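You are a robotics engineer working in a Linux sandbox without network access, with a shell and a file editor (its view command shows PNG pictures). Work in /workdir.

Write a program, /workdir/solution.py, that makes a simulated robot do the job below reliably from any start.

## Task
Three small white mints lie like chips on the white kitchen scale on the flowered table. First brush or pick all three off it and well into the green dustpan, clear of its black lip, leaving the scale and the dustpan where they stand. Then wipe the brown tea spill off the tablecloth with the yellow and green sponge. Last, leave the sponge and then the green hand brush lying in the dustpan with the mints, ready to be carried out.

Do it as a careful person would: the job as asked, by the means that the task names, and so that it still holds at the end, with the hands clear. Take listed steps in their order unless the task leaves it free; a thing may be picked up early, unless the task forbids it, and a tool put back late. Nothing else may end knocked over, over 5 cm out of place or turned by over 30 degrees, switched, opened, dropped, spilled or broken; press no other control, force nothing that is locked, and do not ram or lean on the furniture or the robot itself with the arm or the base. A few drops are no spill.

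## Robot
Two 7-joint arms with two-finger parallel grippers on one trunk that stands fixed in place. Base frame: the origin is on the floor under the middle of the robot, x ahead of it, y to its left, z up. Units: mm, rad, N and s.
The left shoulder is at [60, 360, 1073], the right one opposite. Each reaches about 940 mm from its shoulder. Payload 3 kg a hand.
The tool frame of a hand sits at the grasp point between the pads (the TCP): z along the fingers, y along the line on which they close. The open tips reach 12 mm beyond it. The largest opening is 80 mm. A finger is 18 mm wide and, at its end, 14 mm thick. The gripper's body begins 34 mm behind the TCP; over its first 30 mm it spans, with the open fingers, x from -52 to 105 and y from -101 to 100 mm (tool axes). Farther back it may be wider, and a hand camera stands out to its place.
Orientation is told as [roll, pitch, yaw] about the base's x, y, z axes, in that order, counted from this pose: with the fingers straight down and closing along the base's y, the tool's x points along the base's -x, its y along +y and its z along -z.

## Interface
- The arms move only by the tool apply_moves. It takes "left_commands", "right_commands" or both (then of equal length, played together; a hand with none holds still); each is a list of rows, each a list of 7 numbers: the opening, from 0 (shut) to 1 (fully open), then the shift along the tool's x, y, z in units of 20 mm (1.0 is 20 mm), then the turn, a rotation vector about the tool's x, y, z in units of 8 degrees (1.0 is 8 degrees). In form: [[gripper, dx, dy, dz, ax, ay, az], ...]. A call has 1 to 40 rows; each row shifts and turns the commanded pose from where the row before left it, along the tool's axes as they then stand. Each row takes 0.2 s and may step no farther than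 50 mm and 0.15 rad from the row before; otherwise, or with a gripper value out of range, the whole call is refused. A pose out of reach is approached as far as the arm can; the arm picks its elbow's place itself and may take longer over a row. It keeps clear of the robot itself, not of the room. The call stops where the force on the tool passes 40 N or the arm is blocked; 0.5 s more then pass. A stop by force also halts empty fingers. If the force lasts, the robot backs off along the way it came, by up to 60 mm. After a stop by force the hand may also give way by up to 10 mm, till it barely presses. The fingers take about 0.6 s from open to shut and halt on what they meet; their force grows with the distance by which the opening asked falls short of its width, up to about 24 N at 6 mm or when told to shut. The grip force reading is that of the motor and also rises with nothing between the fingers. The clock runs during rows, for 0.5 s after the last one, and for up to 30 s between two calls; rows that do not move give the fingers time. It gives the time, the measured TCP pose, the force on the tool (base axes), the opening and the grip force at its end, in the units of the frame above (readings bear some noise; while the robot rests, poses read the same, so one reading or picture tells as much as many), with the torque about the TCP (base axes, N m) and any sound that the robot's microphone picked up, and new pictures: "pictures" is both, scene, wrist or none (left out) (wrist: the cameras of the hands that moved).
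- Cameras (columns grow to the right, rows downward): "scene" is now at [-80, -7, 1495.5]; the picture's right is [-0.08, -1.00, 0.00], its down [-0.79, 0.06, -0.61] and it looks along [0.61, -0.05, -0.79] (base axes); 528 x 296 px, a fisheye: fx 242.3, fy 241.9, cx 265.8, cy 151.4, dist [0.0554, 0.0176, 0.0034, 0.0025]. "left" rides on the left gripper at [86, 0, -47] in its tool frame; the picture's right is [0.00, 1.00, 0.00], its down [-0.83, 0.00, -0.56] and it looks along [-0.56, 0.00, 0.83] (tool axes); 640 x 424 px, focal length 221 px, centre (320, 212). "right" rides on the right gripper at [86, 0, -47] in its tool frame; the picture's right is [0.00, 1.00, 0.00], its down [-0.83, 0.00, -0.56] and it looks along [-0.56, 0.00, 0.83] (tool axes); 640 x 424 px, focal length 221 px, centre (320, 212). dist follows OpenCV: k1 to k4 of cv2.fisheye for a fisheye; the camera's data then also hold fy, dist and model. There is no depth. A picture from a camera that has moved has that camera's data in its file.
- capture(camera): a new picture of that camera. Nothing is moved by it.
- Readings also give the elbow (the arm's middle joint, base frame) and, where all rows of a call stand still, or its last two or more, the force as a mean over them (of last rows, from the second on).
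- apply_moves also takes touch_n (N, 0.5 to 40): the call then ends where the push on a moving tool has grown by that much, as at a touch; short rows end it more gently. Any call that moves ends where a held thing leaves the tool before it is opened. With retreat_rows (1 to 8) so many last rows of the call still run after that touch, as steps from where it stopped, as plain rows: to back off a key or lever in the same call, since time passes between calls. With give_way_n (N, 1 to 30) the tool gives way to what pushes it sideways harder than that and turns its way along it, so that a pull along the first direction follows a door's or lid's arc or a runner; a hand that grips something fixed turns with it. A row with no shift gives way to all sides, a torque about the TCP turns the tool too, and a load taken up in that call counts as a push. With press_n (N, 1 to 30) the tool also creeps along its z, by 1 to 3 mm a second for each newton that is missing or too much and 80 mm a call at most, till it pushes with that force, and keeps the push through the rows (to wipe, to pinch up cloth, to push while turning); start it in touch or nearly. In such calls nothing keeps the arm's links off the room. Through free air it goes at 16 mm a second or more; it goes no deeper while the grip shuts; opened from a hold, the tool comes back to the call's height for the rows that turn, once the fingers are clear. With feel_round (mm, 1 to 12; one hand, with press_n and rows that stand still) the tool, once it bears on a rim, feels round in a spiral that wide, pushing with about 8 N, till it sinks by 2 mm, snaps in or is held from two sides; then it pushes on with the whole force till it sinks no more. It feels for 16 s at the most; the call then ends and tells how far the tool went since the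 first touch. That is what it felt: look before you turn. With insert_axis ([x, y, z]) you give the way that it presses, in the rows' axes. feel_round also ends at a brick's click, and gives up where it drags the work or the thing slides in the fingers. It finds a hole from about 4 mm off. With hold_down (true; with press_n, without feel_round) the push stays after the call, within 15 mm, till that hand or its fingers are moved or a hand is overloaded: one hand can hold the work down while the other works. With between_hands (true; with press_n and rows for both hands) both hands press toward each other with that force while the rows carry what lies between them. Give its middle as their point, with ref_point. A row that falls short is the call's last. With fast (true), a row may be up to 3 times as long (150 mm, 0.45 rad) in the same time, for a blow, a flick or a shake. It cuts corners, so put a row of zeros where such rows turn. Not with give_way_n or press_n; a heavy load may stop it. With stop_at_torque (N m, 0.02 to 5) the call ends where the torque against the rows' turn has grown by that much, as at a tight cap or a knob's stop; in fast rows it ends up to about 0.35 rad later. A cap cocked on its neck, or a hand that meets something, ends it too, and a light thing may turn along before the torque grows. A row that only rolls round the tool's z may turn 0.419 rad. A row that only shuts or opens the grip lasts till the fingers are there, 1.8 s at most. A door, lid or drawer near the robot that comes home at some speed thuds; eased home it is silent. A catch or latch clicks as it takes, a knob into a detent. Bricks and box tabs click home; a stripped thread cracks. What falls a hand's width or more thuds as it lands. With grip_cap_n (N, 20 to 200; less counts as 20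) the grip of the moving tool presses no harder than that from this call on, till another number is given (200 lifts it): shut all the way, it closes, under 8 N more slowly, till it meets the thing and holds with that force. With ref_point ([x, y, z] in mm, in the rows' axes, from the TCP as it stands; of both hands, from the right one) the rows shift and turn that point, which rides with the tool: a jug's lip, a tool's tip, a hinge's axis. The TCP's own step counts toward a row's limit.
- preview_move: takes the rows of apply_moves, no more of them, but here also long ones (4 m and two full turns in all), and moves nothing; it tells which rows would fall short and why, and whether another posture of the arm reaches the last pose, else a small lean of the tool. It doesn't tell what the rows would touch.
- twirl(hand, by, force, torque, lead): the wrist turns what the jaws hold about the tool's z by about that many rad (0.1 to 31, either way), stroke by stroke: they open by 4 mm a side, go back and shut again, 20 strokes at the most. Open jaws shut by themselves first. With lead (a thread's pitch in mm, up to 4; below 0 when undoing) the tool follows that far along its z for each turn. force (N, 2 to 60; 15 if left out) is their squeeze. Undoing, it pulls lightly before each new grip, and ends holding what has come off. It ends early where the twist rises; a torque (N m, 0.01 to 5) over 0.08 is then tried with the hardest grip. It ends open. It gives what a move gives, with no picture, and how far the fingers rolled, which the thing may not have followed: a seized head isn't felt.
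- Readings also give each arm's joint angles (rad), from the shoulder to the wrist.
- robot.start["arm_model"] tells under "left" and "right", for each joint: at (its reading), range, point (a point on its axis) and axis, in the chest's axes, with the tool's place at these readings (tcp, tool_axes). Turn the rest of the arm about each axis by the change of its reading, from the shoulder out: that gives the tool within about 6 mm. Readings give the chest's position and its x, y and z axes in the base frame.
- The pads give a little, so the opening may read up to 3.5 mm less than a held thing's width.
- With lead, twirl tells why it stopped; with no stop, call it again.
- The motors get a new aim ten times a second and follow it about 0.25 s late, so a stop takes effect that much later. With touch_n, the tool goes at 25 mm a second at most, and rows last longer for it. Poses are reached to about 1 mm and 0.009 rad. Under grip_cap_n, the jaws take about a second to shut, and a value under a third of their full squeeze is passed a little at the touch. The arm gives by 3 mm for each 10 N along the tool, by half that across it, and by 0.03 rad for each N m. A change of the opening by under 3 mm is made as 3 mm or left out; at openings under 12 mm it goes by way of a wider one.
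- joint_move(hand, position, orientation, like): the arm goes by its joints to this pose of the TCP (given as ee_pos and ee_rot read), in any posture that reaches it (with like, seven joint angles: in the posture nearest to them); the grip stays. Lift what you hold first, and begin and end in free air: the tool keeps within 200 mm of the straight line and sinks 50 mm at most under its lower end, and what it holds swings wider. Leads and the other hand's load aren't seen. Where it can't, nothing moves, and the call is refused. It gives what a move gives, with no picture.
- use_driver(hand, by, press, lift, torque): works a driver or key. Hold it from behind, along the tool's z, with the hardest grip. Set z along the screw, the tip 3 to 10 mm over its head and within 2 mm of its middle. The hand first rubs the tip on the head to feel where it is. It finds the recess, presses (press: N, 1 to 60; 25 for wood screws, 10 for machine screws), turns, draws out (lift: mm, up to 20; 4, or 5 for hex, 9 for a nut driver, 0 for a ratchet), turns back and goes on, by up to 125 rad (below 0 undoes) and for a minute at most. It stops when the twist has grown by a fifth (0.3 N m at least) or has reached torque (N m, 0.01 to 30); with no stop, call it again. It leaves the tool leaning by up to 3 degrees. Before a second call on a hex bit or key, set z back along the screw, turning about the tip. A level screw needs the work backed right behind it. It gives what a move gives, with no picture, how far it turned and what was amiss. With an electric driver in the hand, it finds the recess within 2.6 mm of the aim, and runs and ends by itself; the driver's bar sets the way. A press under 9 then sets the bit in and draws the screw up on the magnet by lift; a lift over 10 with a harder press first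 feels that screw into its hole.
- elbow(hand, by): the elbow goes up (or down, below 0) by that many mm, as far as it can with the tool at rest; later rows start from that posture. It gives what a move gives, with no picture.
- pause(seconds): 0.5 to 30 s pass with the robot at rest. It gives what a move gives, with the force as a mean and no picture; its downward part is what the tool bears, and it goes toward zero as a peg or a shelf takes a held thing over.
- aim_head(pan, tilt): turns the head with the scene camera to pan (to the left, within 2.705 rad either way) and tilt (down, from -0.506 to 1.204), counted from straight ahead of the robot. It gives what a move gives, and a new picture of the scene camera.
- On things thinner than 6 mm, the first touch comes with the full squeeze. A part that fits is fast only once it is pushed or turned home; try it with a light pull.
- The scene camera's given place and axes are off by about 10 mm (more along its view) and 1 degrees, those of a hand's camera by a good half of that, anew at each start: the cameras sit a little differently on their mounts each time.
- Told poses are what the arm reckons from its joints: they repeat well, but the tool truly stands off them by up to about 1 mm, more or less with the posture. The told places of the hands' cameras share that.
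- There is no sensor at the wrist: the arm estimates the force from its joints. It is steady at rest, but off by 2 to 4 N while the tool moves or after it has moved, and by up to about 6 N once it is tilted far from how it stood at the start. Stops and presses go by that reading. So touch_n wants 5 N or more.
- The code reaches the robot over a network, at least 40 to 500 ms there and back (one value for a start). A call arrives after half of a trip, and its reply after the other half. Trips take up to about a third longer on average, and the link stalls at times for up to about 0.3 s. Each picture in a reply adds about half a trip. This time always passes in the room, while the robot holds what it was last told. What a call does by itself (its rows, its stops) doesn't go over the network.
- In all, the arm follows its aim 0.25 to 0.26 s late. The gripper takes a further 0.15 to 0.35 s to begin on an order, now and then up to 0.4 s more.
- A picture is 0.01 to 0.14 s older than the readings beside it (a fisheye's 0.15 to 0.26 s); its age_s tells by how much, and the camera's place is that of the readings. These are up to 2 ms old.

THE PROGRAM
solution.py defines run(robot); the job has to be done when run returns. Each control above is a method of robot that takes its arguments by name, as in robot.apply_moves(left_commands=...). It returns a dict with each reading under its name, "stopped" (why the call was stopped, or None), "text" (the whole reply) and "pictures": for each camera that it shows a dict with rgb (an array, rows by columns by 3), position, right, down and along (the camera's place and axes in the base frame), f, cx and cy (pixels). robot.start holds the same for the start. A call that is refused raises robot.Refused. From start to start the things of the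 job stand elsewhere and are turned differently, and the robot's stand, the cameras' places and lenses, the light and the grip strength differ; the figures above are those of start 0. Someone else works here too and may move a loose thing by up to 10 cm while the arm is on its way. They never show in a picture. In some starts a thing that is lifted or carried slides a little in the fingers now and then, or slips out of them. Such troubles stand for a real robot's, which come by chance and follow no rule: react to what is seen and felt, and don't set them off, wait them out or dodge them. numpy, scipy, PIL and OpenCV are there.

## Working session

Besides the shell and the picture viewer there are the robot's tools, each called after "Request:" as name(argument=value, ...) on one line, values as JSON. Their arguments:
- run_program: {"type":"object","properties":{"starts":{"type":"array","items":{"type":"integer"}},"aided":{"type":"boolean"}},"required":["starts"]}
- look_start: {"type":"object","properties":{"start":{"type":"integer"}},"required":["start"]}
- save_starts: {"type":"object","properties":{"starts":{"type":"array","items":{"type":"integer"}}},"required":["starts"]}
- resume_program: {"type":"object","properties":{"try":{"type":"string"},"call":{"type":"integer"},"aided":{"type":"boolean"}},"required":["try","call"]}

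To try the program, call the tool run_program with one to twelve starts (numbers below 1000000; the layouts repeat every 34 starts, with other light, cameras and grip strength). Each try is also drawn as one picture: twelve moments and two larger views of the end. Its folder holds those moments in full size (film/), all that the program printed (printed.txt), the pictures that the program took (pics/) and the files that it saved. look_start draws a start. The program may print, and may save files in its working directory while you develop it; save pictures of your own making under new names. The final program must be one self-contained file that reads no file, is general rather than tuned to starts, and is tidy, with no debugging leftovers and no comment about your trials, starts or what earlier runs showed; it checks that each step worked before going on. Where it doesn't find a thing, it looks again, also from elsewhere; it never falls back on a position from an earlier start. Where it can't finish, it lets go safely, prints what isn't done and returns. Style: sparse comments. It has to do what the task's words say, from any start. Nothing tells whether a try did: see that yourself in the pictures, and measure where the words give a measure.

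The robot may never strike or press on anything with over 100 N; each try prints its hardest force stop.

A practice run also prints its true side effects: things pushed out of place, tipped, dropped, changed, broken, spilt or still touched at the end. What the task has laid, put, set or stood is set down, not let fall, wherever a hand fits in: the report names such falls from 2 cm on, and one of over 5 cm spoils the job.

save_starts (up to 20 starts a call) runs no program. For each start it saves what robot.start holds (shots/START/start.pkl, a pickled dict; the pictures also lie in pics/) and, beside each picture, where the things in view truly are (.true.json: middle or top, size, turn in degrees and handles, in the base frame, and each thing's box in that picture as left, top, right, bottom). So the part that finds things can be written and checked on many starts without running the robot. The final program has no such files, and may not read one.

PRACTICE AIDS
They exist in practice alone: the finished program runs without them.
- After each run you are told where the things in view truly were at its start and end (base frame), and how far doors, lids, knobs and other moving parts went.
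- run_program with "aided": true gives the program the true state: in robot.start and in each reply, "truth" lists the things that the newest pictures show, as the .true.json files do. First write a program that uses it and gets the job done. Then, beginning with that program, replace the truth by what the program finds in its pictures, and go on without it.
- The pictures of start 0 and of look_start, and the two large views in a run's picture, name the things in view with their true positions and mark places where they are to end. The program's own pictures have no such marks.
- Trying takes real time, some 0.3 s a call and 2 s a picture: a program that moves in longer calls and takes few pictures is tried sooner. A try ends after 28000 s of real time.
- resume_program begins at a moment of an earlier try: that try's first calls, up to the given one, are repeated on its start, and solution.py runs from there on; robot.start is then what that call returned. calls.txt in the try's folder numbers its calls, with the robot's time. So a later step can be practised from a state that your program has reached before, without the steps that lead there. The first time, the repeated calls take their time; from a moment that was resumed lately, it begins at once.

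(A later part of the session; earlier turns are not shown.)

View /workdir/dev/m.png

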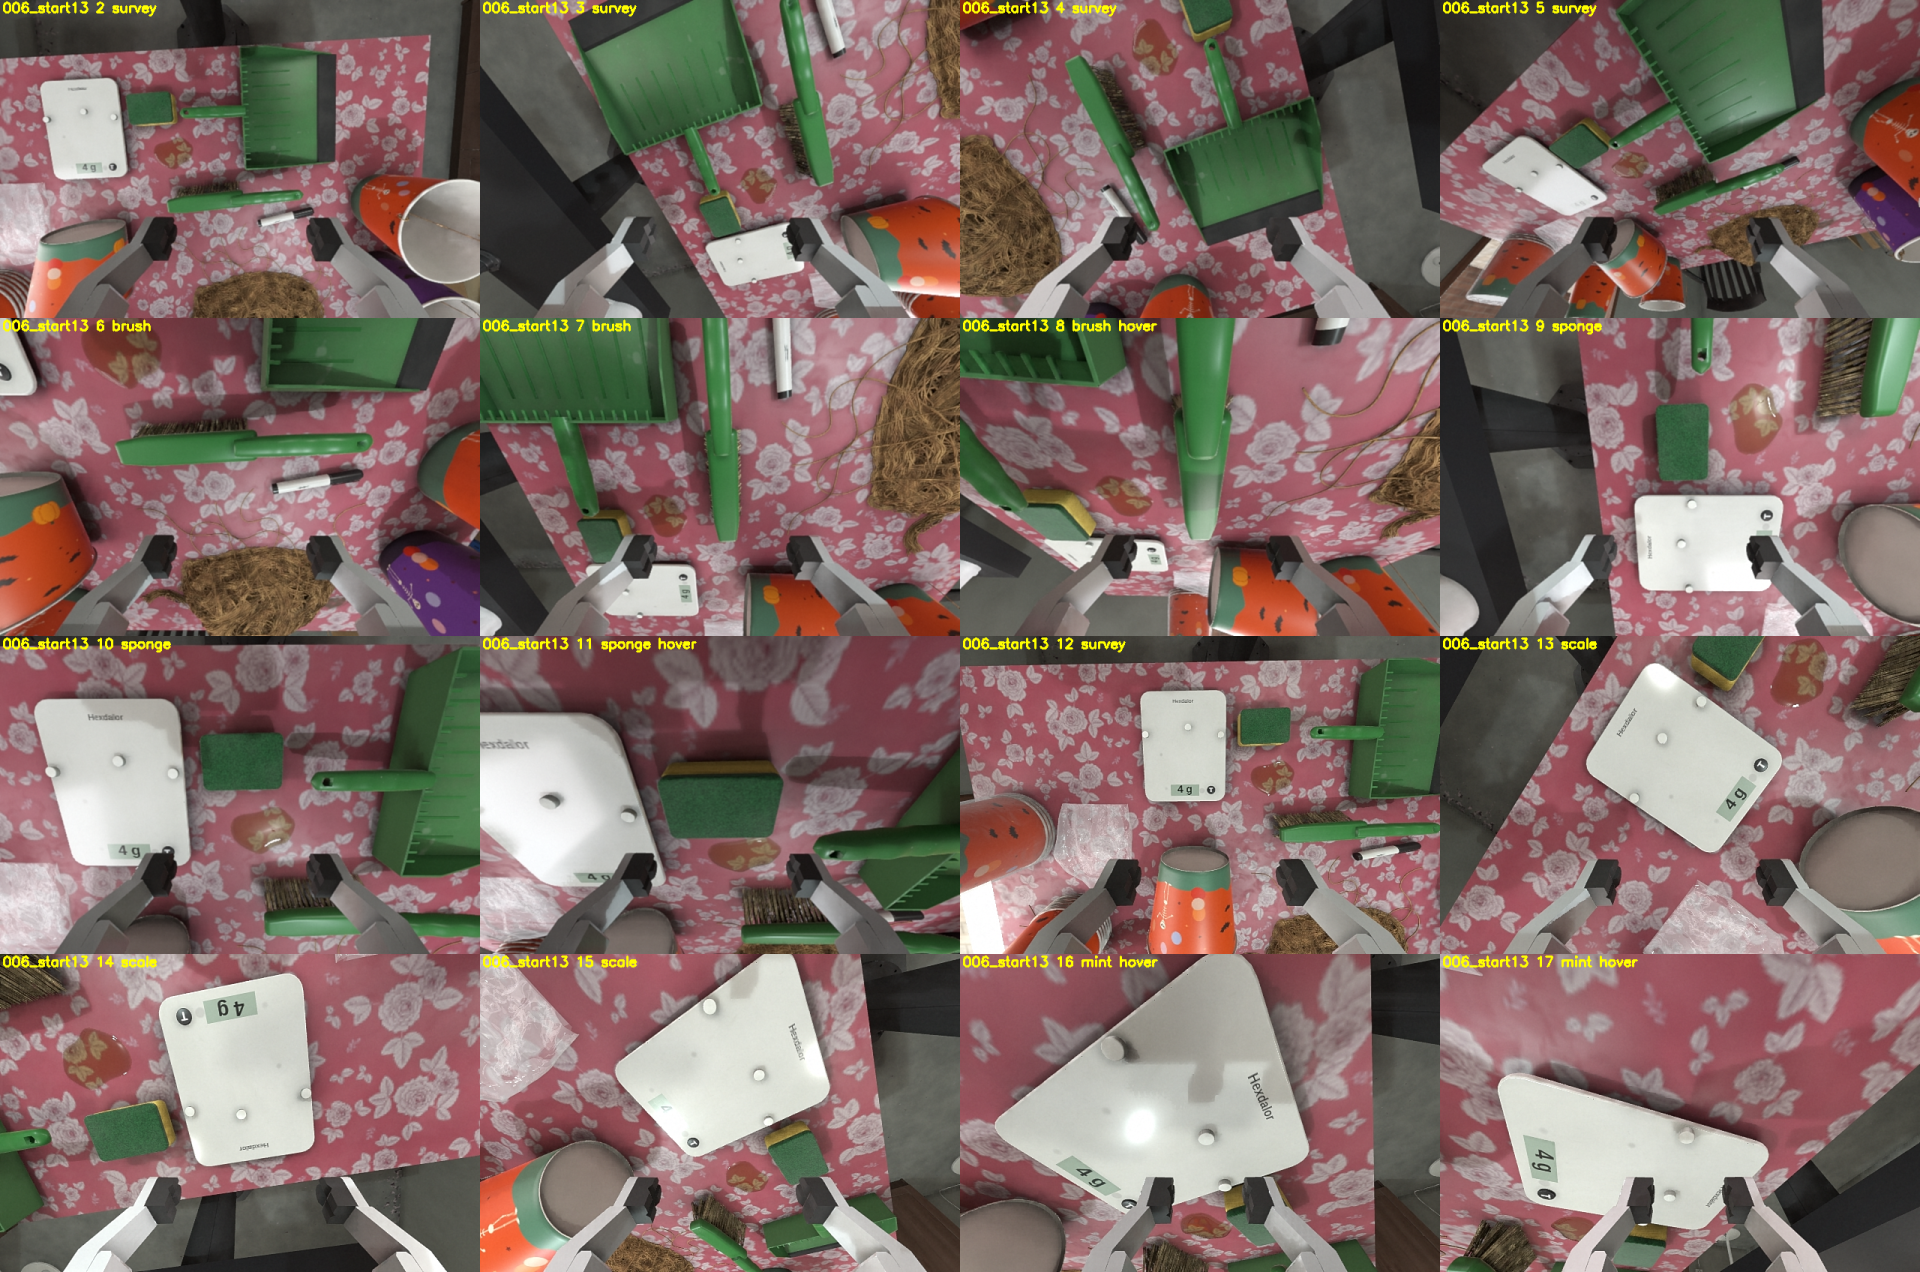

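```bash
cd /workdir; ls; ls src dev runs; cat src/a_core.py
```

```text
dev
pics
runs
shots
solution.py
src
start0
dev:
base.py
cal0.py
cal1.py
e1.py
e2.py
e3.py
e4.py
m.png
m2.png
mont.py
shotm.py
summ.py
vm.py
wire.py
x_left.pkl
x_right.pkl

runs:
002_start5
003_start0
004_start0
005_start0
006_start1
006_start10
006_start11
006_start12
006_start13
006_start16
006_start34
006_start4
006_start5
006_start6

src:
a_core.py
"""Put three mints in the dustpan, wipe up the tea, then leave the sponge and the brush in the pan.

Lengths are in mm and angles in degrees. Both hand cameras are first calibrated on the cloth's
pattern. The things are then found by fitting their shapes to colour maps, and every hand pose is
chosen by its clearance from those shapes.
"""
import itertools
from dataclasses import dataclass, replace

import cv2
import numpy as np
from scipy import ndimage
from scipy.optimize import least_squares
from scipy.spatial.transform import Rotation

OPEN = 80.0
TIP = 12.0
DOWN = np.diag([-1.0, 1.0, -1.0])
CAMERA = np.array([86.0, 0.0, -47.0])
CAMERA_LEAN = 34.3
UP = np.array([0.0, 0.0, 1.0])


class GiveUp(Exception):
    """A step cannot be finished."""


def wrap(angle):
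    return (angle + 180.0) % 360.0 - 180.0


def turn(yaw):
    c, s = np.cos(np.radians(yaw)), np.sin(np.radians(yaw))
    return np.array([[c, -s, 0.0], [s, c, 0.0], [0.0, 0.0, 1.0]])


def heading(v):
    return float(np.degrees(np.arctan2(v[1], v[0])))


@dataclass(frozen=True)
class Pose:
    """A hand pose. The yaw is not wrapped; a positive pitch raises the hand's camera."""
    at: np.ndarray
    yaw: float
    pitch: float = 0.0

    @property
    def axes(self):
        c, s = np.cos(np.radians(self.pitch)), np.sin(np.radians(self.pitch))
        return turn(self.yaw) @ DOWN @ np.array([[c, 0.0, s], [0.0, 1.0, 0.0], [-s, 0.0, c]])

    def world(self, points):
        return points @ self.axes.T + self.at

    def local(self, points):
        return (points - self.at) @ self.axes

    def level(self, z):
        return replace(self, at=np.array([self.at[0], self.at[1], z]))

    def raised(self, dz):
        return self.level(self.at[2] + dz)

    def toward(self, other, t):
        return Pose(self.at + t * (other.at - self.at), self.yaw + t * (other.yaw - self.yaw),
                    self.pitch + t * (other.pitch - self.pitch))


class Arm:
    def __init__(self, robot, name):
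        self.robot, self.name, self.reading = robot, name, robot.start
        self.side = 1.0 if name == "left" else -1.0
        model = robot.start["arm_model"][name]
        joints, tcp = np.array(model["point"]), np.array(model["tcp"])
        tool_z = np.array(model["tool_axes"])[2]
        self.shoulder = joints[0] + robot.start["chest position"]
        self.span = np.linalg.norm(joints[3] - joints[0]) + np.linalg.norm(joints[4] - joints[3])
        self.length = float((tcp - joints[5]) @ tool_z)
        self.crank = float(np.linalg.norm(tcp - joints[5] - self.length * tool_z))
        self.roll_range = np.degrees(model["range"][6])
        self.opening = OPEN
        self.mount = np.zeros(6)

    def read(self, key):
        return self.reading[f"{self.name}_{key}"]

    @property
    def gap(self):
        return self.read("finger_gap")

    @property
    def axes(self):
        return Rotation.from_euler("xyz", self.read("ee_rot")).as_matrix() @ DOWN

    @property
    def pose(self):
        at, axes = np.array(self.read("ee_pos")), self.axes
        by_joint = heading(at - self.shoulder) + self.side * np.degrees(self.read("joint angles")[6])
        yaw = by_joint + wrap(heading(axes[:, 1]) - 90.0 - by_joint)
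        return Pose(at, yaw, float(np.degrees(np.arcsin(axes[2, 0]))))

    def slack(self, pose):
        """What is left of the arm's reach (mm) or of its wrist's roll (degrees), whichever is less."""
        axes = pose.axes
        to_flange = pose.at - self.length * axes[:, 2] - self.shoulder
        x, y, z = to_flange @ axes
        reach = self.span - np.hypot(np.hypot(x, y) - self.crank, z)
        rough = self.side * (pose.yaw - heading(to_flange))
        roll = rough + wrap(self.side * heading((-x, -y)) - rough)
        return min(reach, roll - self.roll_range[0], self.roll_range[1] - roll)

    def rows(self, path, step):
        rows, last, axes = [], self.pose, self.axes
        at = last.at
        for goal in path:
            swing = np.hypot(goal.yaw - last.yaw, goal.pitch - last.pitch)
            count = int(max(np.linalg.norm(goal.at - last.at) / step, swing / 7.0)) + 1
            for k in range(1, count + 1):
                pose = last.toward(goal, k / count)
                spin = Rotation.from_matrix(axes.T @ pose.axes).as_rotvec(degrees=True)
                shift = (pose.at - at) @ axes
                rows.append([float(v) for v in (self.opening / OPEN, *shift / 20.0, *spin / 8.0)])
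                at, axes = pose.at, pose.axes
            last = goal
        return rows

    def send(self, rows, **options):
        for first in range(0, len(rows), 40):
            commands = {f"{self.name}_commands": rows[first:first + 40]}
            self.reading = self.robot.apply_moves(**commands, **options)
            if self.reading["stopped"]:
                break
        return self.reading["stopped"]

    def move(self, *path, step=40.0, **options):
        """Follow the path; returns why the arm stopped, or None."""
        return self.send(self.rows(path, step), **options)

    def arrived(self, goal, within=5.0):
        pose = self.pose
        return np.linalg.norm(pose.at - goal.at) < within and abs(pose.yaw - goal.yaw) < within

    def grip(self, opening):
        self.opening = float(np.clip(opening, 0.0, OPEN))
        self.send([[self.opening / OPEN] + [0.0] * 6])

    def look(self):
        return View(self, self.robot.capture(camera=self.name)["pictures"][self.name])

    def viewpoint(self, target, yaw, pitch, height):
        """A reachable pose at this height whose camera shows the target clear of the fingers."""
        pose = Pose(np.array([0.0, 0.0, height]), yaw, pitch)
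        camera = pose.world(CAMERA)
        ahead = np.tan(np.radians(CAMERA_LEAN - pitch - 12.0)) * (camera[2] - target[2])
        at = target - camera - turn(yaw) @ (ahead, 0.0, 0.0)
        for _ in range(30):
            pose = replace(pose, at=np.array([at[0], at[1], height]))
            if self.slack(pose) > 15.0:
                break
            at = at + 0.02 * (self.shoulder - at)
            pose = replace(pose, yaw=pose.yaw + 0.03 * (-45.0 * self.side - pose.yaw))
        return pose
```

```bash
cd /workdir; cat dev/cal1.py; echo ------; cat dev/e4.py; echo -----; cat dev/vm.py; echo ----; cat dev/base.py
```

```text
import pickle,sys,time,numpy as np,cv2
from scipy.spatial.transform import Rotation as Rot
from scipy.optimize import least_squares
R0=np.diag([-1.,1,-1])
S=pickle.load(open(sys.argv[1],'rb'))
cam=sys.argv[2]; mode=sys.argv[3]
idx=[int(a) for a in sys.argv[4:]]
V=[]
for i in idx:
    s=S[i];p=s['pic']
    C=np.stack([p['right'],p['down'],p['along']],1);o=np.array(p['position'])
    if mode=='tcp':
        R=Rot.from_euler('xyz',s['r'][cam+'_ee_rot']).as_matrix()@R0;t=np.array(s['r'][cam+'_ee_pos'])
        C=R@np.array([[0,1,0],[-.8256,0,-.5642],[-.5642,0,.8256]]).T;o=t+R@[85.5,0,-47.4]
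    V.append(dict(C=C,o=o,f=p['f'],c=np.array([p['cx'],p['cy']]),rgb=p['rgb']))
def pose(v,x):
    return v['C']@Rot.from_rotvec(x[3:6]/300).as_matrix(), v['o']+v['C']@x[:3]
def back(v,x,uv,z):
    C,o=pose(v,x); d=np.c_[(uv-v['c'])/(v['f']*(1+x[7]/300)),np.ones(len(uv))]@C.T
    return o+d*((z-o[2])/d[:,2])[:,None]
def proj(v,x,P):
    C,o=pose(v,x); q=(P-o)@C
    return q[...,:2]/np.maximum(q[...,2:],1e-3)*v['f']*(1+x[7]/300)+v['c']
res=1.5
xs=np.arange(350,1000,res);ys=np.arange(-600,600,res)
x=np.zeros(8)
for it in range(2):
    G=np.stack([*np.meshgrid(xs,ys,indexing='ij'),np.full((len(xs),len(ys)),750+x[6])],-1)
    O=[];M=[]
    for v in V:
        uv=proj(v,x,G).astype(np.float32)
        im=cv2.remap(v['rgb'],uv[...,0],uv[...,1],cv2.INTER_LINEAR)
        ok=(uv[...,0]>2)&(uv[...,0]<637)&(uv[...,1]>2)&(uv[...,1]<275)
        f=im.astype(np.float32)
        pink=(f[...,0]>1.3*f[...,1])&(f[...,2]>1.02*f[...,1])
        g=f[...,1]; 
        O.append(cv2.GaussianBlur(g,(0,0),0.8));M.append((ok,pink))
    m=[];h=12;sr=12 if it==0 else 4
    for a in range(len(V)):
      for b in range(a+1,len(V)):
        ok=cv2.erode((M[a][0]&M[b][0]).astype(np.uint8),np.ones((2*h+1,2*h+1)))
        pf=cv2.blur(M[a][1].astype(np.float32),(2*h+1,2*h+1))
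        for i in range(h+sr,len(xs)-h-sr,16):
          for j in range(h+sr,len(ys)-h-sr,16):
            if not ok[i,j] or not .25<pf[i,j]<.85: continue
            r=cv2.matchTemplate(O[b][i-h-sr:i+h+sr+1,j-h-sr:j+h+sr+1],O[a][i-h:i+h+1,j-h:j+h+1],cv2.TM_CCOEFF_NORMED)
            _,mx,_,(u,w)=cv2.minMaxLoc(r)
            if mx<.88 or u in(0,2*sr) or w in (0,2*sr): continue
            du=.5*(r[w,u-1]-r[w,u+1])/(r[w,u-1]-2*mx+r[w,u+1]);dw=.5*(r[w-1,u]-r[w+1,u])/(r[w-1,u]-2*mx+r[w+1,u])
            Pa=G[i,j];Pb=Pa+[(w+dw-sr)*res,(u+du-sr)*res,0]
            m.append((a,b,*proj(V[a],x,Pa),*proj(V[b],x,Pb)))
    m=np.array(m)
    def resid(x):
        A=np.zeros((len(m),3));B=A.copy()
        for k,v in enumerate(V):
            s=m[:,0]==k;A[s]=back(v,x,m[s,2:4],750+x[6]);s=m[:,1]==k;B[s]=back(v,x,m[s,4:6],750+x[6])
        return np.r_[(A-B)[:,:2].ravel(),x*0.02]
    x=least_squares(resid,x,loss='cauchy',f_scale=1.).x
    r=resid(x)[:-8].reshape(-1,2)
    print(len(m),x.round(2),'med',np.median(np.linalg.norm(r,axis=1)).round(2))
for a in range(len(V)):
    print([ tuple(np.median(r[(m[:,0]==a)&(m[:,1]==b)],0).round(1).tolist()) if ((m[:,0]==a)&(m[:,1]==b)).sum()>2 else None for b in range(a+1,len(V))])
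print('tool frame offset',np.array([[0,1,0],[-.8256,0,-.5642],[-.5642,0,.8256]]).T@x[:3])
pickle.dump(x,open(f'dev/x_{cam}.pkl','wb'))
if cam=='right':
  out=[]
  for v in V:
    row=[]
    for P in [[644,-202,774],[654,-320,774],[530,-259,774]]:
        g=np.arange(-20,20.1,.25);G=np.stack([*np.meshgrid(g,g,indexing='ij'),np.zeros((len(g),len(g)))],-1)+P
        uv=proj(v,x,G).astype(np.float32);im=cv2.remap(v['rgb'],uv[...,0],uv[...,1],cv2.INTER_CUBIC)
        cv2.circle(im,(80,80),26,(255,0,0),1);row.append(im)
    out.append(np.vstack(row))
  cv2.imwrite('dev/m.png',np.hstack(out)[...,::-1])
------
import pickle
class View:
    def __init__(s,arm,pic): s.d=dict(arm=arm.name,pic=pic,gap=arm.gap,at=arm.pose.at,axes=arm.axes)
def run(robot):
    out=[]
    L,R=Arm(robot,'left'),Arm(robot,'right')
    T={}
    def look(a,tag):
        r=robot.capture(camera=a.name)
        d=View(a,r['pictures'][a.name]).d; d['tag']=tag; d['truth']=r['truth']; out.append(d)
        for t in r['truth']:
            if t['name']!='mint':
                if t['name'] in ('sponge','hand brush','dustpan','kitchen scale') and t['name'] in T and np.linalg.norm(np.array(t['centre'])-T[t['name']]['centre'])>4: print('MOVED',tag,t['name'],T[t['name']]['centre'],t['centre'])
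                T[t['name']]=t
        m=[t['centre'] for t in r['truth'] if t['name']=='mint']
        if len(m)==3:
            if 'm' in T and np.abs(np.array(m)-T['m']).max()>3: print('MOVED',tag,T['m'],m)
            T['m']=m
    def go(a,*p):
        s=a.move(*p)
        q7=np.degrees(a.read('joint angles')[6])
        if s or not a.arrived(p[-1],3): print('MISS',a.name,p[-1],a.pose,s)
    for a in (L,R):
        d=View(a,robot.start['pictures'][a.name]).d; d['tag']='start'; d['truth']=robot.start['truth']; out.append(d)
    park=lambda a: Pose(np.array([380,a.side*430,1080.]),0,0)
    go(R,park(R))
    c=np.array([600,130,750.])
    for yaw,pitch,h in ((0,28,1060),(-110,12,1000),(70,25,980),(-30,-5,990)):
        go(L,L.viewpoint(c,yaw,pitch,h)); look(L,'survey')
    b=np.array(T['hand brush']['centre']); 
    go(L,L.viewpoint(b,0,10,930)); look(L,'brush')
    go(L,L.viewpoint(b,-90,10,930)); look(L,'brush')
    y=wrap(T['hand brush']['yaw']); y=y-180 if y>0 else y
    go(L,Pose(np.array([*b[:2],870])+turn(T['hand brush']['yaw'])@(35,0,0),y,-10)); look(L,'brush hover')
    s=np.array(T['sponge']['centre'])
    go(L,L.pose.level(930),L.viewpoint(s,-90,20,920)); look(L,'sponge')
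    go(L,L.viewpoint(s,0,20,900)); look(L,'sponge')
    go(L,Pose(np.array([*s[:2],840]),0,0)); look(L,'sponge hover')
    go(L,L.pose.level(980),park(L))
    c=np.array([600,-170,750.])
    go(R,R.viewpoint(c,0,25,1040)); look(R,'survey')
    c=np.array(T['kitchen scale']['centre'])
    for yaw,pitch in ((-55,28),(170,20),(60,3)):
        go(R,R.viewpoint(c,yaw,pitch,910)); look(R,'scale')
    R.opening=40
    for k,m in enumerate(T['m']):
        go(R,Pose(np.array([*m[:2],825]),(60,110,10)[k],0)); look(R,'mint hover')
    go(R,R.pose.level(900)); look(R,'end')
    pickle.dump(out,open('views.pkl','wb'))
-----
import pickle,sys,cv2,numpy as np
# vm.py cols scale run:idx,idx ...
ims=[]
for a in sys.argv[3:]:
    d,ii=a.split(':'); S=pickle.load(open(f'runs/{d}/views.pkl','rb'))
    for i in ii.split(','):
        im=S[int(i)]['pic']['rgb'][...,::-1].copy(); cv2.putText(im,f"{d} {i} {S[int(i)].get('tag','')}",(3,16),0,.6,(0,255,255),2); ims.append(im)
c=int(sys.argv[1])
while len(ims)%c: ims.append(ims[0]*0)
M=np.vstack([np.hstack(ims[i:i+c]) for i in range(0,len(ims),c)]); s=float(sys.argv[2])
cv2.imwrite('dev/m.png',cv2.resize(M,None,fx=s,fy=s,interpolation=cv2.INTER_AREA))
----
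import pickle, time
import numpy as np
from scipy.spatial.transform import Rotation as Rot
R0=np.diag([-1.,1,-1])
def rot(yaw=0,pitch=0,roll=0):
    """degrees; pitch about the tool's y, roll about its x"""
    return Rot.from_euler('z',yaw,degrees=True).as_matrix()@R0@Rot.from_euler('y',pitch,degrees=True).as_matrix()@Rot.from_euler('x',roll,degrees=True).as_matrix()
class Arm:
    def __init__(s,robot,name,S):
        s.robot=robot;s.n=name;s.S=S;s.g=S['r'][name+'_finger_gap']/80
        s.g=min(1,max(0,s.g))
    @property
    def p(s): return np.array(s.S['r'][s.n+'_ee_pos'])
    @property
    def R(s): return Rot.from_euler('xyz',s.S['r'][s.n+'_ee_rot']).as_matrix()@R0
    def rows(s,p,R,step=40,ang=0.13,p0=None,Rs=None):
        p0=s.p if p0 is None else p0; Rs=s.R if Rs is None else Rs
        rv=Rot.from_matrix(Rs.T@R).as_rotvec()
        n=int(max(1,np.ceil(np.linalg.norm(p-p0)/step),np.ceil(np.linalg.norm(rv)/ang)))
        out=[];C=Rs
        for i in range(n):
            out.append([s.g,*(C.T@(p-p0)/n/20),*(rv/n/np.radians(8))])
            C=C@Rot.from_rotvec(rv/n).as_matrix()
        return [[float(v) for v in r] for r in out]
    def send(s,rows,**k):
        for i in range(0,len(rows),40):
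            t=time.time()
            r=s.robot.apply_moves(**{s.n+'_commands':rows[i:i+40]},**k)
            s.S['r']=r
            print(s.n,'t',r['time'],'real %.1f'%(time.time()-t),'p',r[s.n+'_ee_pos'],'rot',r[s.n+'_ee_rot'],'F',r[s.n+'_wrist_force'],'gap',r[s.n+'_finger_gap'],'gf',r[s.n+'_grip_force'],'stop',r['stopped'])
        return r
    def go(s,p,R=None,step=40,**k):
        R=s.R if R is None else R
        p=np.array(p,float)
        r=s.send(s.rows(p,R,step),**k)

        return r
    def grip(s,mm,**k):
        s.g=mm/80
        return s.send([[s.g,0,0,0,0,0,0]],**k)
SHOTS=[]
def shot(robot,S,cam,tag=''):
    t=time.time()
    r=robot.capture(camera=cam)


    SHOTS.append(dict(cam=cam,tag=tag,pic=r['pictures'][cam],r={k:v for k,v in S['r'].items() if k!='pictures'},truth=r.get('truth')))
    pickle.dump(SHOTS,open('shots.pkl','wb'))
    return r
```

```bash
cd /workdir; python dev/vm.py 3 0.75 006_start1:2,3,4,5,6,7,9,10,11,12,13,16; python - <<'E'
import pickle,json
S=pickle.load(open('runs/006_start1/views.pkl','rb'))
for t in S[2]['truth']: print(t)
print(S[2]['pic'].keys())
E
```

```text
{'name': 'mint', 'centre': [506.0, -288.0, 771.0], 'size': [13.0, 13.0, 6.0], 'yaw': -46.0, 'tilt': 0, 'foot_top_z': [768.0, 774.0]}
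{'name': 'dustpan', 'centre': [550.0, 192.0, 782.0], 'size': [343.0, 245.0, 64.0], 'yaw': 90.0, 'tilt': 0, 'foot_top_z': [750.0, 814.0], 'handles': [[550.0, 73.0, 799.0]]}
{'name': 'mint', 'centre': [481.0, -175.0, 771.0], 'size': [13.0, 13.0, 6.0], 'yaw': -128.0, 'tilt': 0, 'foot_top_z': [768.0, 774.0]}
{'name': 'mint', 'centre': [553.0, -135.0, 771.0], 'size': [13.0, 13.0, 6.0], 'yaw': 148.0, 'tilt': 0, 'foot_top_z': [768.0, 774.0]}
{'name': 'sponge', 'centre': [491.0, -46.0, 766.0], 'corners': [[438.0, -54.0, 767.0], [519.0, -92.0, 779.0], [544.0, -38.0, 767.0], [463.0, 0.0, 753.0]], 'top_z': 782.0}
{'name': 'hand brush', 'centre': [750.0, 59.0, 789.0], 'size': [284.0, 36.0, 78.0], 'yaw': 90.0, 'tilt': 0, 'foot_top_z': [750.0, 828.0], 'handles': [[750.0, -26.0, 813.0]]}
{'name': 'marker pen', 'centre': [800.0, 240.0, 759.0], 'size': [135.0, 20.0, 18.0], 'yaw': 102.0, 'tilt': 0, 'foot_top_z': [750.0, 768.0]}
{'name': 'long loose string', 'centre': [926.0, 156.0, 766.0], 'corners': [[816.0, 144.0, 751.0], [1046.0, 118.0, 811.0], [1046.0, 118.0, 811.0], [816.0, 144.0, 751.0]], 'top_z': 811.0}
{'name': 'long loose string', 'centre': [928.0, 78.0, 760.0], 'corners': [[857.0, -59.0, 751.0], [857.0, -59.0, 751.0], [1033.0, 182.0, 796.0], [1033.0, 182.0, 796.0]], 'top_z': 796.0}
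{'name': 'long loose string', 'centre': [938.0, 174.0, 762.0], 'corners': [[842.0, 80.0, 751.0], [842.0, 80.0, 751.0], [1053.0, 219.0, 802.0], [984.0, 237.0, 775.0]], 'top_z': 802.0}
{'name': 'tied handle', 'centre': [772.0, 464.0, 836.0], 'corners': [[749.0, 400.0, 890.0], [749.0, 400.0, 890.0], [795.0, 528.0, 890.0], [795.0, 528.0, 890.0]], 'top_z': 890.0}
{'name': 'kitchen scale tare button', 'centre': [656.0, -155.0, 769.0], 'handles': [[656.0, -155.0, 771.0]], 'moves': 'slides', 'axis': [0.0, 0.0, -1.0], 'now': -0.0, 'shut_open': [0.0, 2.0]}
{'name': 'long loose string', 'centre': [955.0, 76.0, 765.0], 'corners': [[888.0, 79.0, 751.0], [905.0, 32.0, 751.0], [1054.0, 81.0, 808.0], [997.0, 136.0, 789.0]], 'top_z': 808.0}
{'name': 'finished bucket', 'centre': [770.0, 465.0, 825.0], 'size': [171.0, 175.0, 149.0], 'yaw': 160.0, 'tilt': 0, 'foot_top_z': [750.0, 899.0]}
{'name': 'kitchen scale', 'centre': [570.0, -210.0, 759.0], 'size': [170.0, 220.0, 18.0], 'yaw': 90.0, 'tilt': 0, 'foot_top_z': [750.0, 768.0]}
{'name': 'long loose string', 'centre': [941.0, 290.0, 759.0], 'corners': [[843.0, 338.0, 751.0], [1010.0, 206.0, 790.0], [1010.0, 206.0, 790.0], [843.0, 338.0, 751.0]], 'top_z': 790.0}
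dict_keys(['position', 'right', 'down', 'along', 'f', 'cx', 'cy', 'age_s', 'rgb'])
```

View /workdir/dev/m.png

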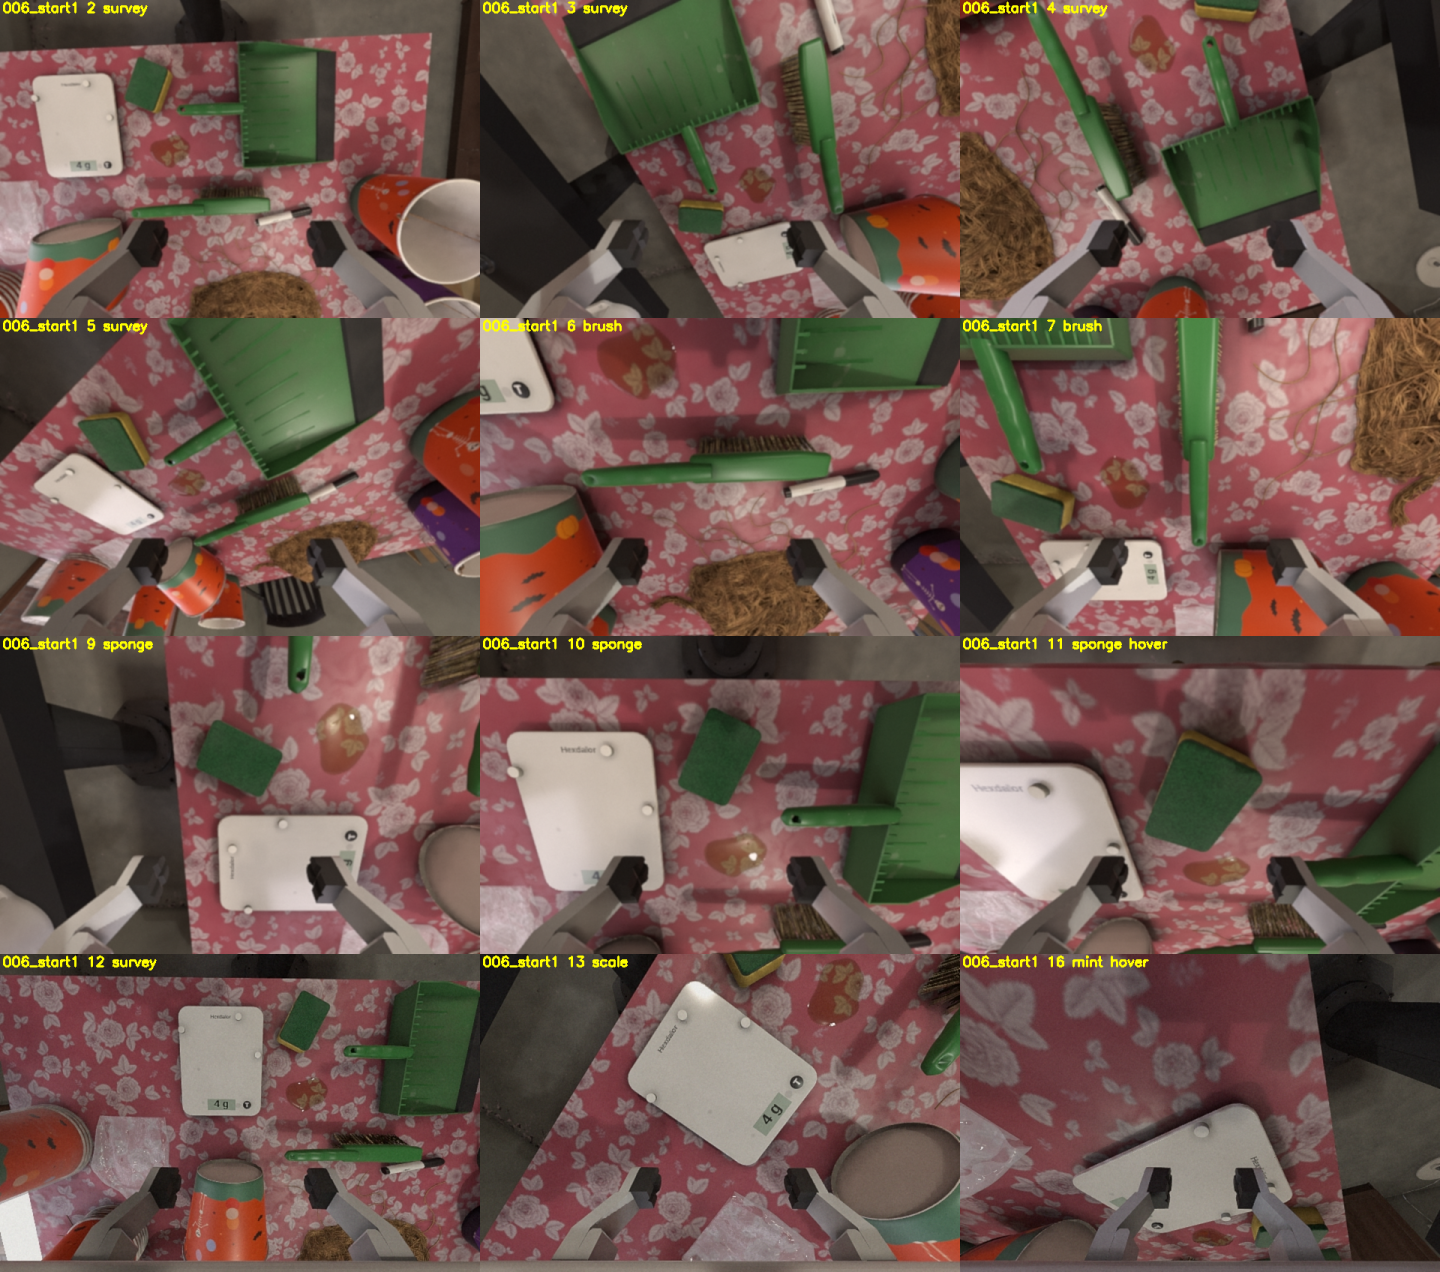

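```bash
cd /workdir; cat dev/summ.py; python - <<'E'
import json,glob,pickle
for s in range(20):
    T={}
    for f in glob.glob(f'shots/{s}/pics/*.true.json'):
        d=json.load(open(f))
        d=d if isinstance(d,list) else d.get('things',d)
        for t in d:
            T.setdefault(t['name'],[])
            if t['centre'] not in [u['centre'] for u in T[t['name']]]: T[t['name']].append(t)
    sc=T['kitchen scale'][0]['centre']
    rel=lambda c:(int(c[0]-sc[0]+620),int(c[1]-sc[1]-260))
    import numpy as np
    sp=T['sponge'][0]; c=np.array(sp['corners']); e=c[1]-c[0]
    print(s,'scale',sc[:2],T['kitchen scale'][0]['yaw'],'pan',rel(T['dustpan'][0]['centre']),T['dustpan'][0]['yaw'],'sp',rel(sp['centre']),int(np.degrees(np.arctan2(e[1],e[0]))),int(np.linalg.norm(e)),'br',rel(T['hand brush'][0]['centre']),T['hand brush'][0]['yaw'],'m',[rel(m['centre']) for m in T.get('mint',[])], [k for k in T if 'tea' in k or 'spill' in k])
E
```

```text
import json,sys,glob,pickle
for s in sorted(int(p.split('/')[1]) for p in glob.glob('shots/*')):
    T={}
    m=[]
    for c in ['scene','left','right']:
        for t in json.load(open(f'shots/{s}/pics/000_{c}.true.json'))['things']:
            if t['name']=='mint':
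                if t['centre'] not in m: m.append(t['centre'])
            else: T[t['name']]=t
    d=pickle.load(open(f'shots/{s}/start.pkl','rb'))
    print(s,'L',d['left_ee_pos'],'R',d['right_ee_pos'],d['head pan, tilt'])
    for k,t in T.items():
        print('   ',k,t['centre'],t.get('size'),t.get('yaw'),t.get('foot_top_z'),t.get('handles'),t.get('corners'))
    print('    mints',m)
0 scale [620.0, -260.0] 90.0 pan (600, 142) 90.0 sp (520, -80) -90 90 br (800, 10) 90.0 m [(644, -202), (654, -320), (530, -259)] []
1 scale [570.0, -210.0] 90.0 pan (600, 142) 90.0 sp (541, -96) -25 90 br (800, 9) 90.0 m [(556, -338), (531, -225), (603, -185)] []
2 scale [570.0, -160.0] 90.0 pan (600, 142) 90.0 sp (556, -87) -5 90 br (800, 10) 90.0 m [(527, -251), (605, -330), (655, -272)] []
3 scale [570.0, -210.0] 90.0 pan (600, 142) 90.0 sp (565, -89) -75 65 br (800, 9) 90.0 m [(677, -196), (527, -237), (673, -266)] []
4 scale [620.0, -260.0] 90.0 pan (600, 142) 90.0 sp (488, -100) -29 61 br (780, 111) 94.0 m [(556, -315), (659, -314), (561, -221)] []
5 scale [520.0, -210.0] 90.0 pan (600, 142) 90.0 sp (555, -102) -90 65 br (778, 80) -87.0 m [(539, -196), (669, -293), (623, -296)] []
6 scale [570.0, -260.0] 90.0 pan (600, 142) 90.0 sp (508, -106) -83 62 br (777, 54) 84.0 m [(535, -336), (675, -182), (539, -241)] []
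7 scale [570.0, -260.0] 90.0 pan (600, 142) 90.0 sp (520, -80) -90 90 br (800, 10) 90.0 m [(595, -282), (532, -228), (675, -227)] []
8 scale [570.0, -210.0] 90.0 pan (600, 142) 90.0 sp (560, -94) -66 64 br (800, 10) 90.0 m [(669, -306), (597, -292), (619, -326)] []
9 scale [620.0, -260.0] 90.0 pan (600, 142) 90.0 sp (521, -106) -73 59 br (800, 10) 90.0 m [(606, -193), (678, -237), (539, -245)] []
10 scale [520.0, -210.0] 90.0 pan (600, 142) 90.0 sp (520, -80) -90 90 br (800, 10) 90.0 m [(656, -190), (609, -186), (664, -337)] []
11 scale [620.0, -160.0] 90.0 pan (600, 142) 90.0 sp (543, -96) -67 61 br (800, 10) 90.0 m [(537, -203), (621, -317), (616, -254)] []
12 scale [570.0, -210.0] 90.0 pan (600, 142) 90.0 sp (555, -110) -29 89 br (780, 144) -85.0 m [(607, -252), (525, -334), (657, -262)] []
13 scale [570.0, -210.0] 90.0 pan (600, 142) 90.0 sp (582, -101) -88 90 br (783, 71) -86.0 m [(580, -251), (593, -336), (595, -186)] []
14 scale [570.0, -210.0] 90.0 pan (600, 142) 90.0 sp (496, -82) -5 90 br (800, 10) 90.0 m [(528, -195), (549, -338), (551, -310)] []
15 scale [570.0, -210.0] 90.0 pan (600, 142) 90.0 sp (562, -110) -71 60 br (800, 9) 90.0 m [(572, -318), (590, -226), (523, -296)] []
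16 scale [520.0, -260.0] 90.0 pan (600, 142) 90.0 sp (503, -92) -12 89 br (800, 10) 90.0 m [(553, -251), (582, -254), (575, -313)] []
17 scale [570.0, -160.0] 90.0 pan (600, 142) 90.0 sp (514, -104) -40 59 br (800, 10) 90.0 m [(527, -261), (634, -241), (628, -208)] []
18 scale [570.0, -260.0] 90.0 pan (600, 142) 90.0 sp (566, -104) -26 60 br (800, 10) 90.0 m [(615, -309), (660, -257), (620, -270)] []
19 scale [570.0, -210.0] 90.0 pan (600, 142) 90.0 sp (500, -83) -78 65 br (775, 66) -89.0 m [(675, -321), (609, -190), (597, -254)] []
```

```bash
cd /workdir; python dev/vm.py 3 0.75 006_start4:2 006_start5:2 006_start6:2 006_start10:2 006_start11:2 006_start12:2 006_start13:2 006_start16:2 006_start34:2 006_start4:12 006_start10:12 006_start16:12
```

```text
(no output)
```

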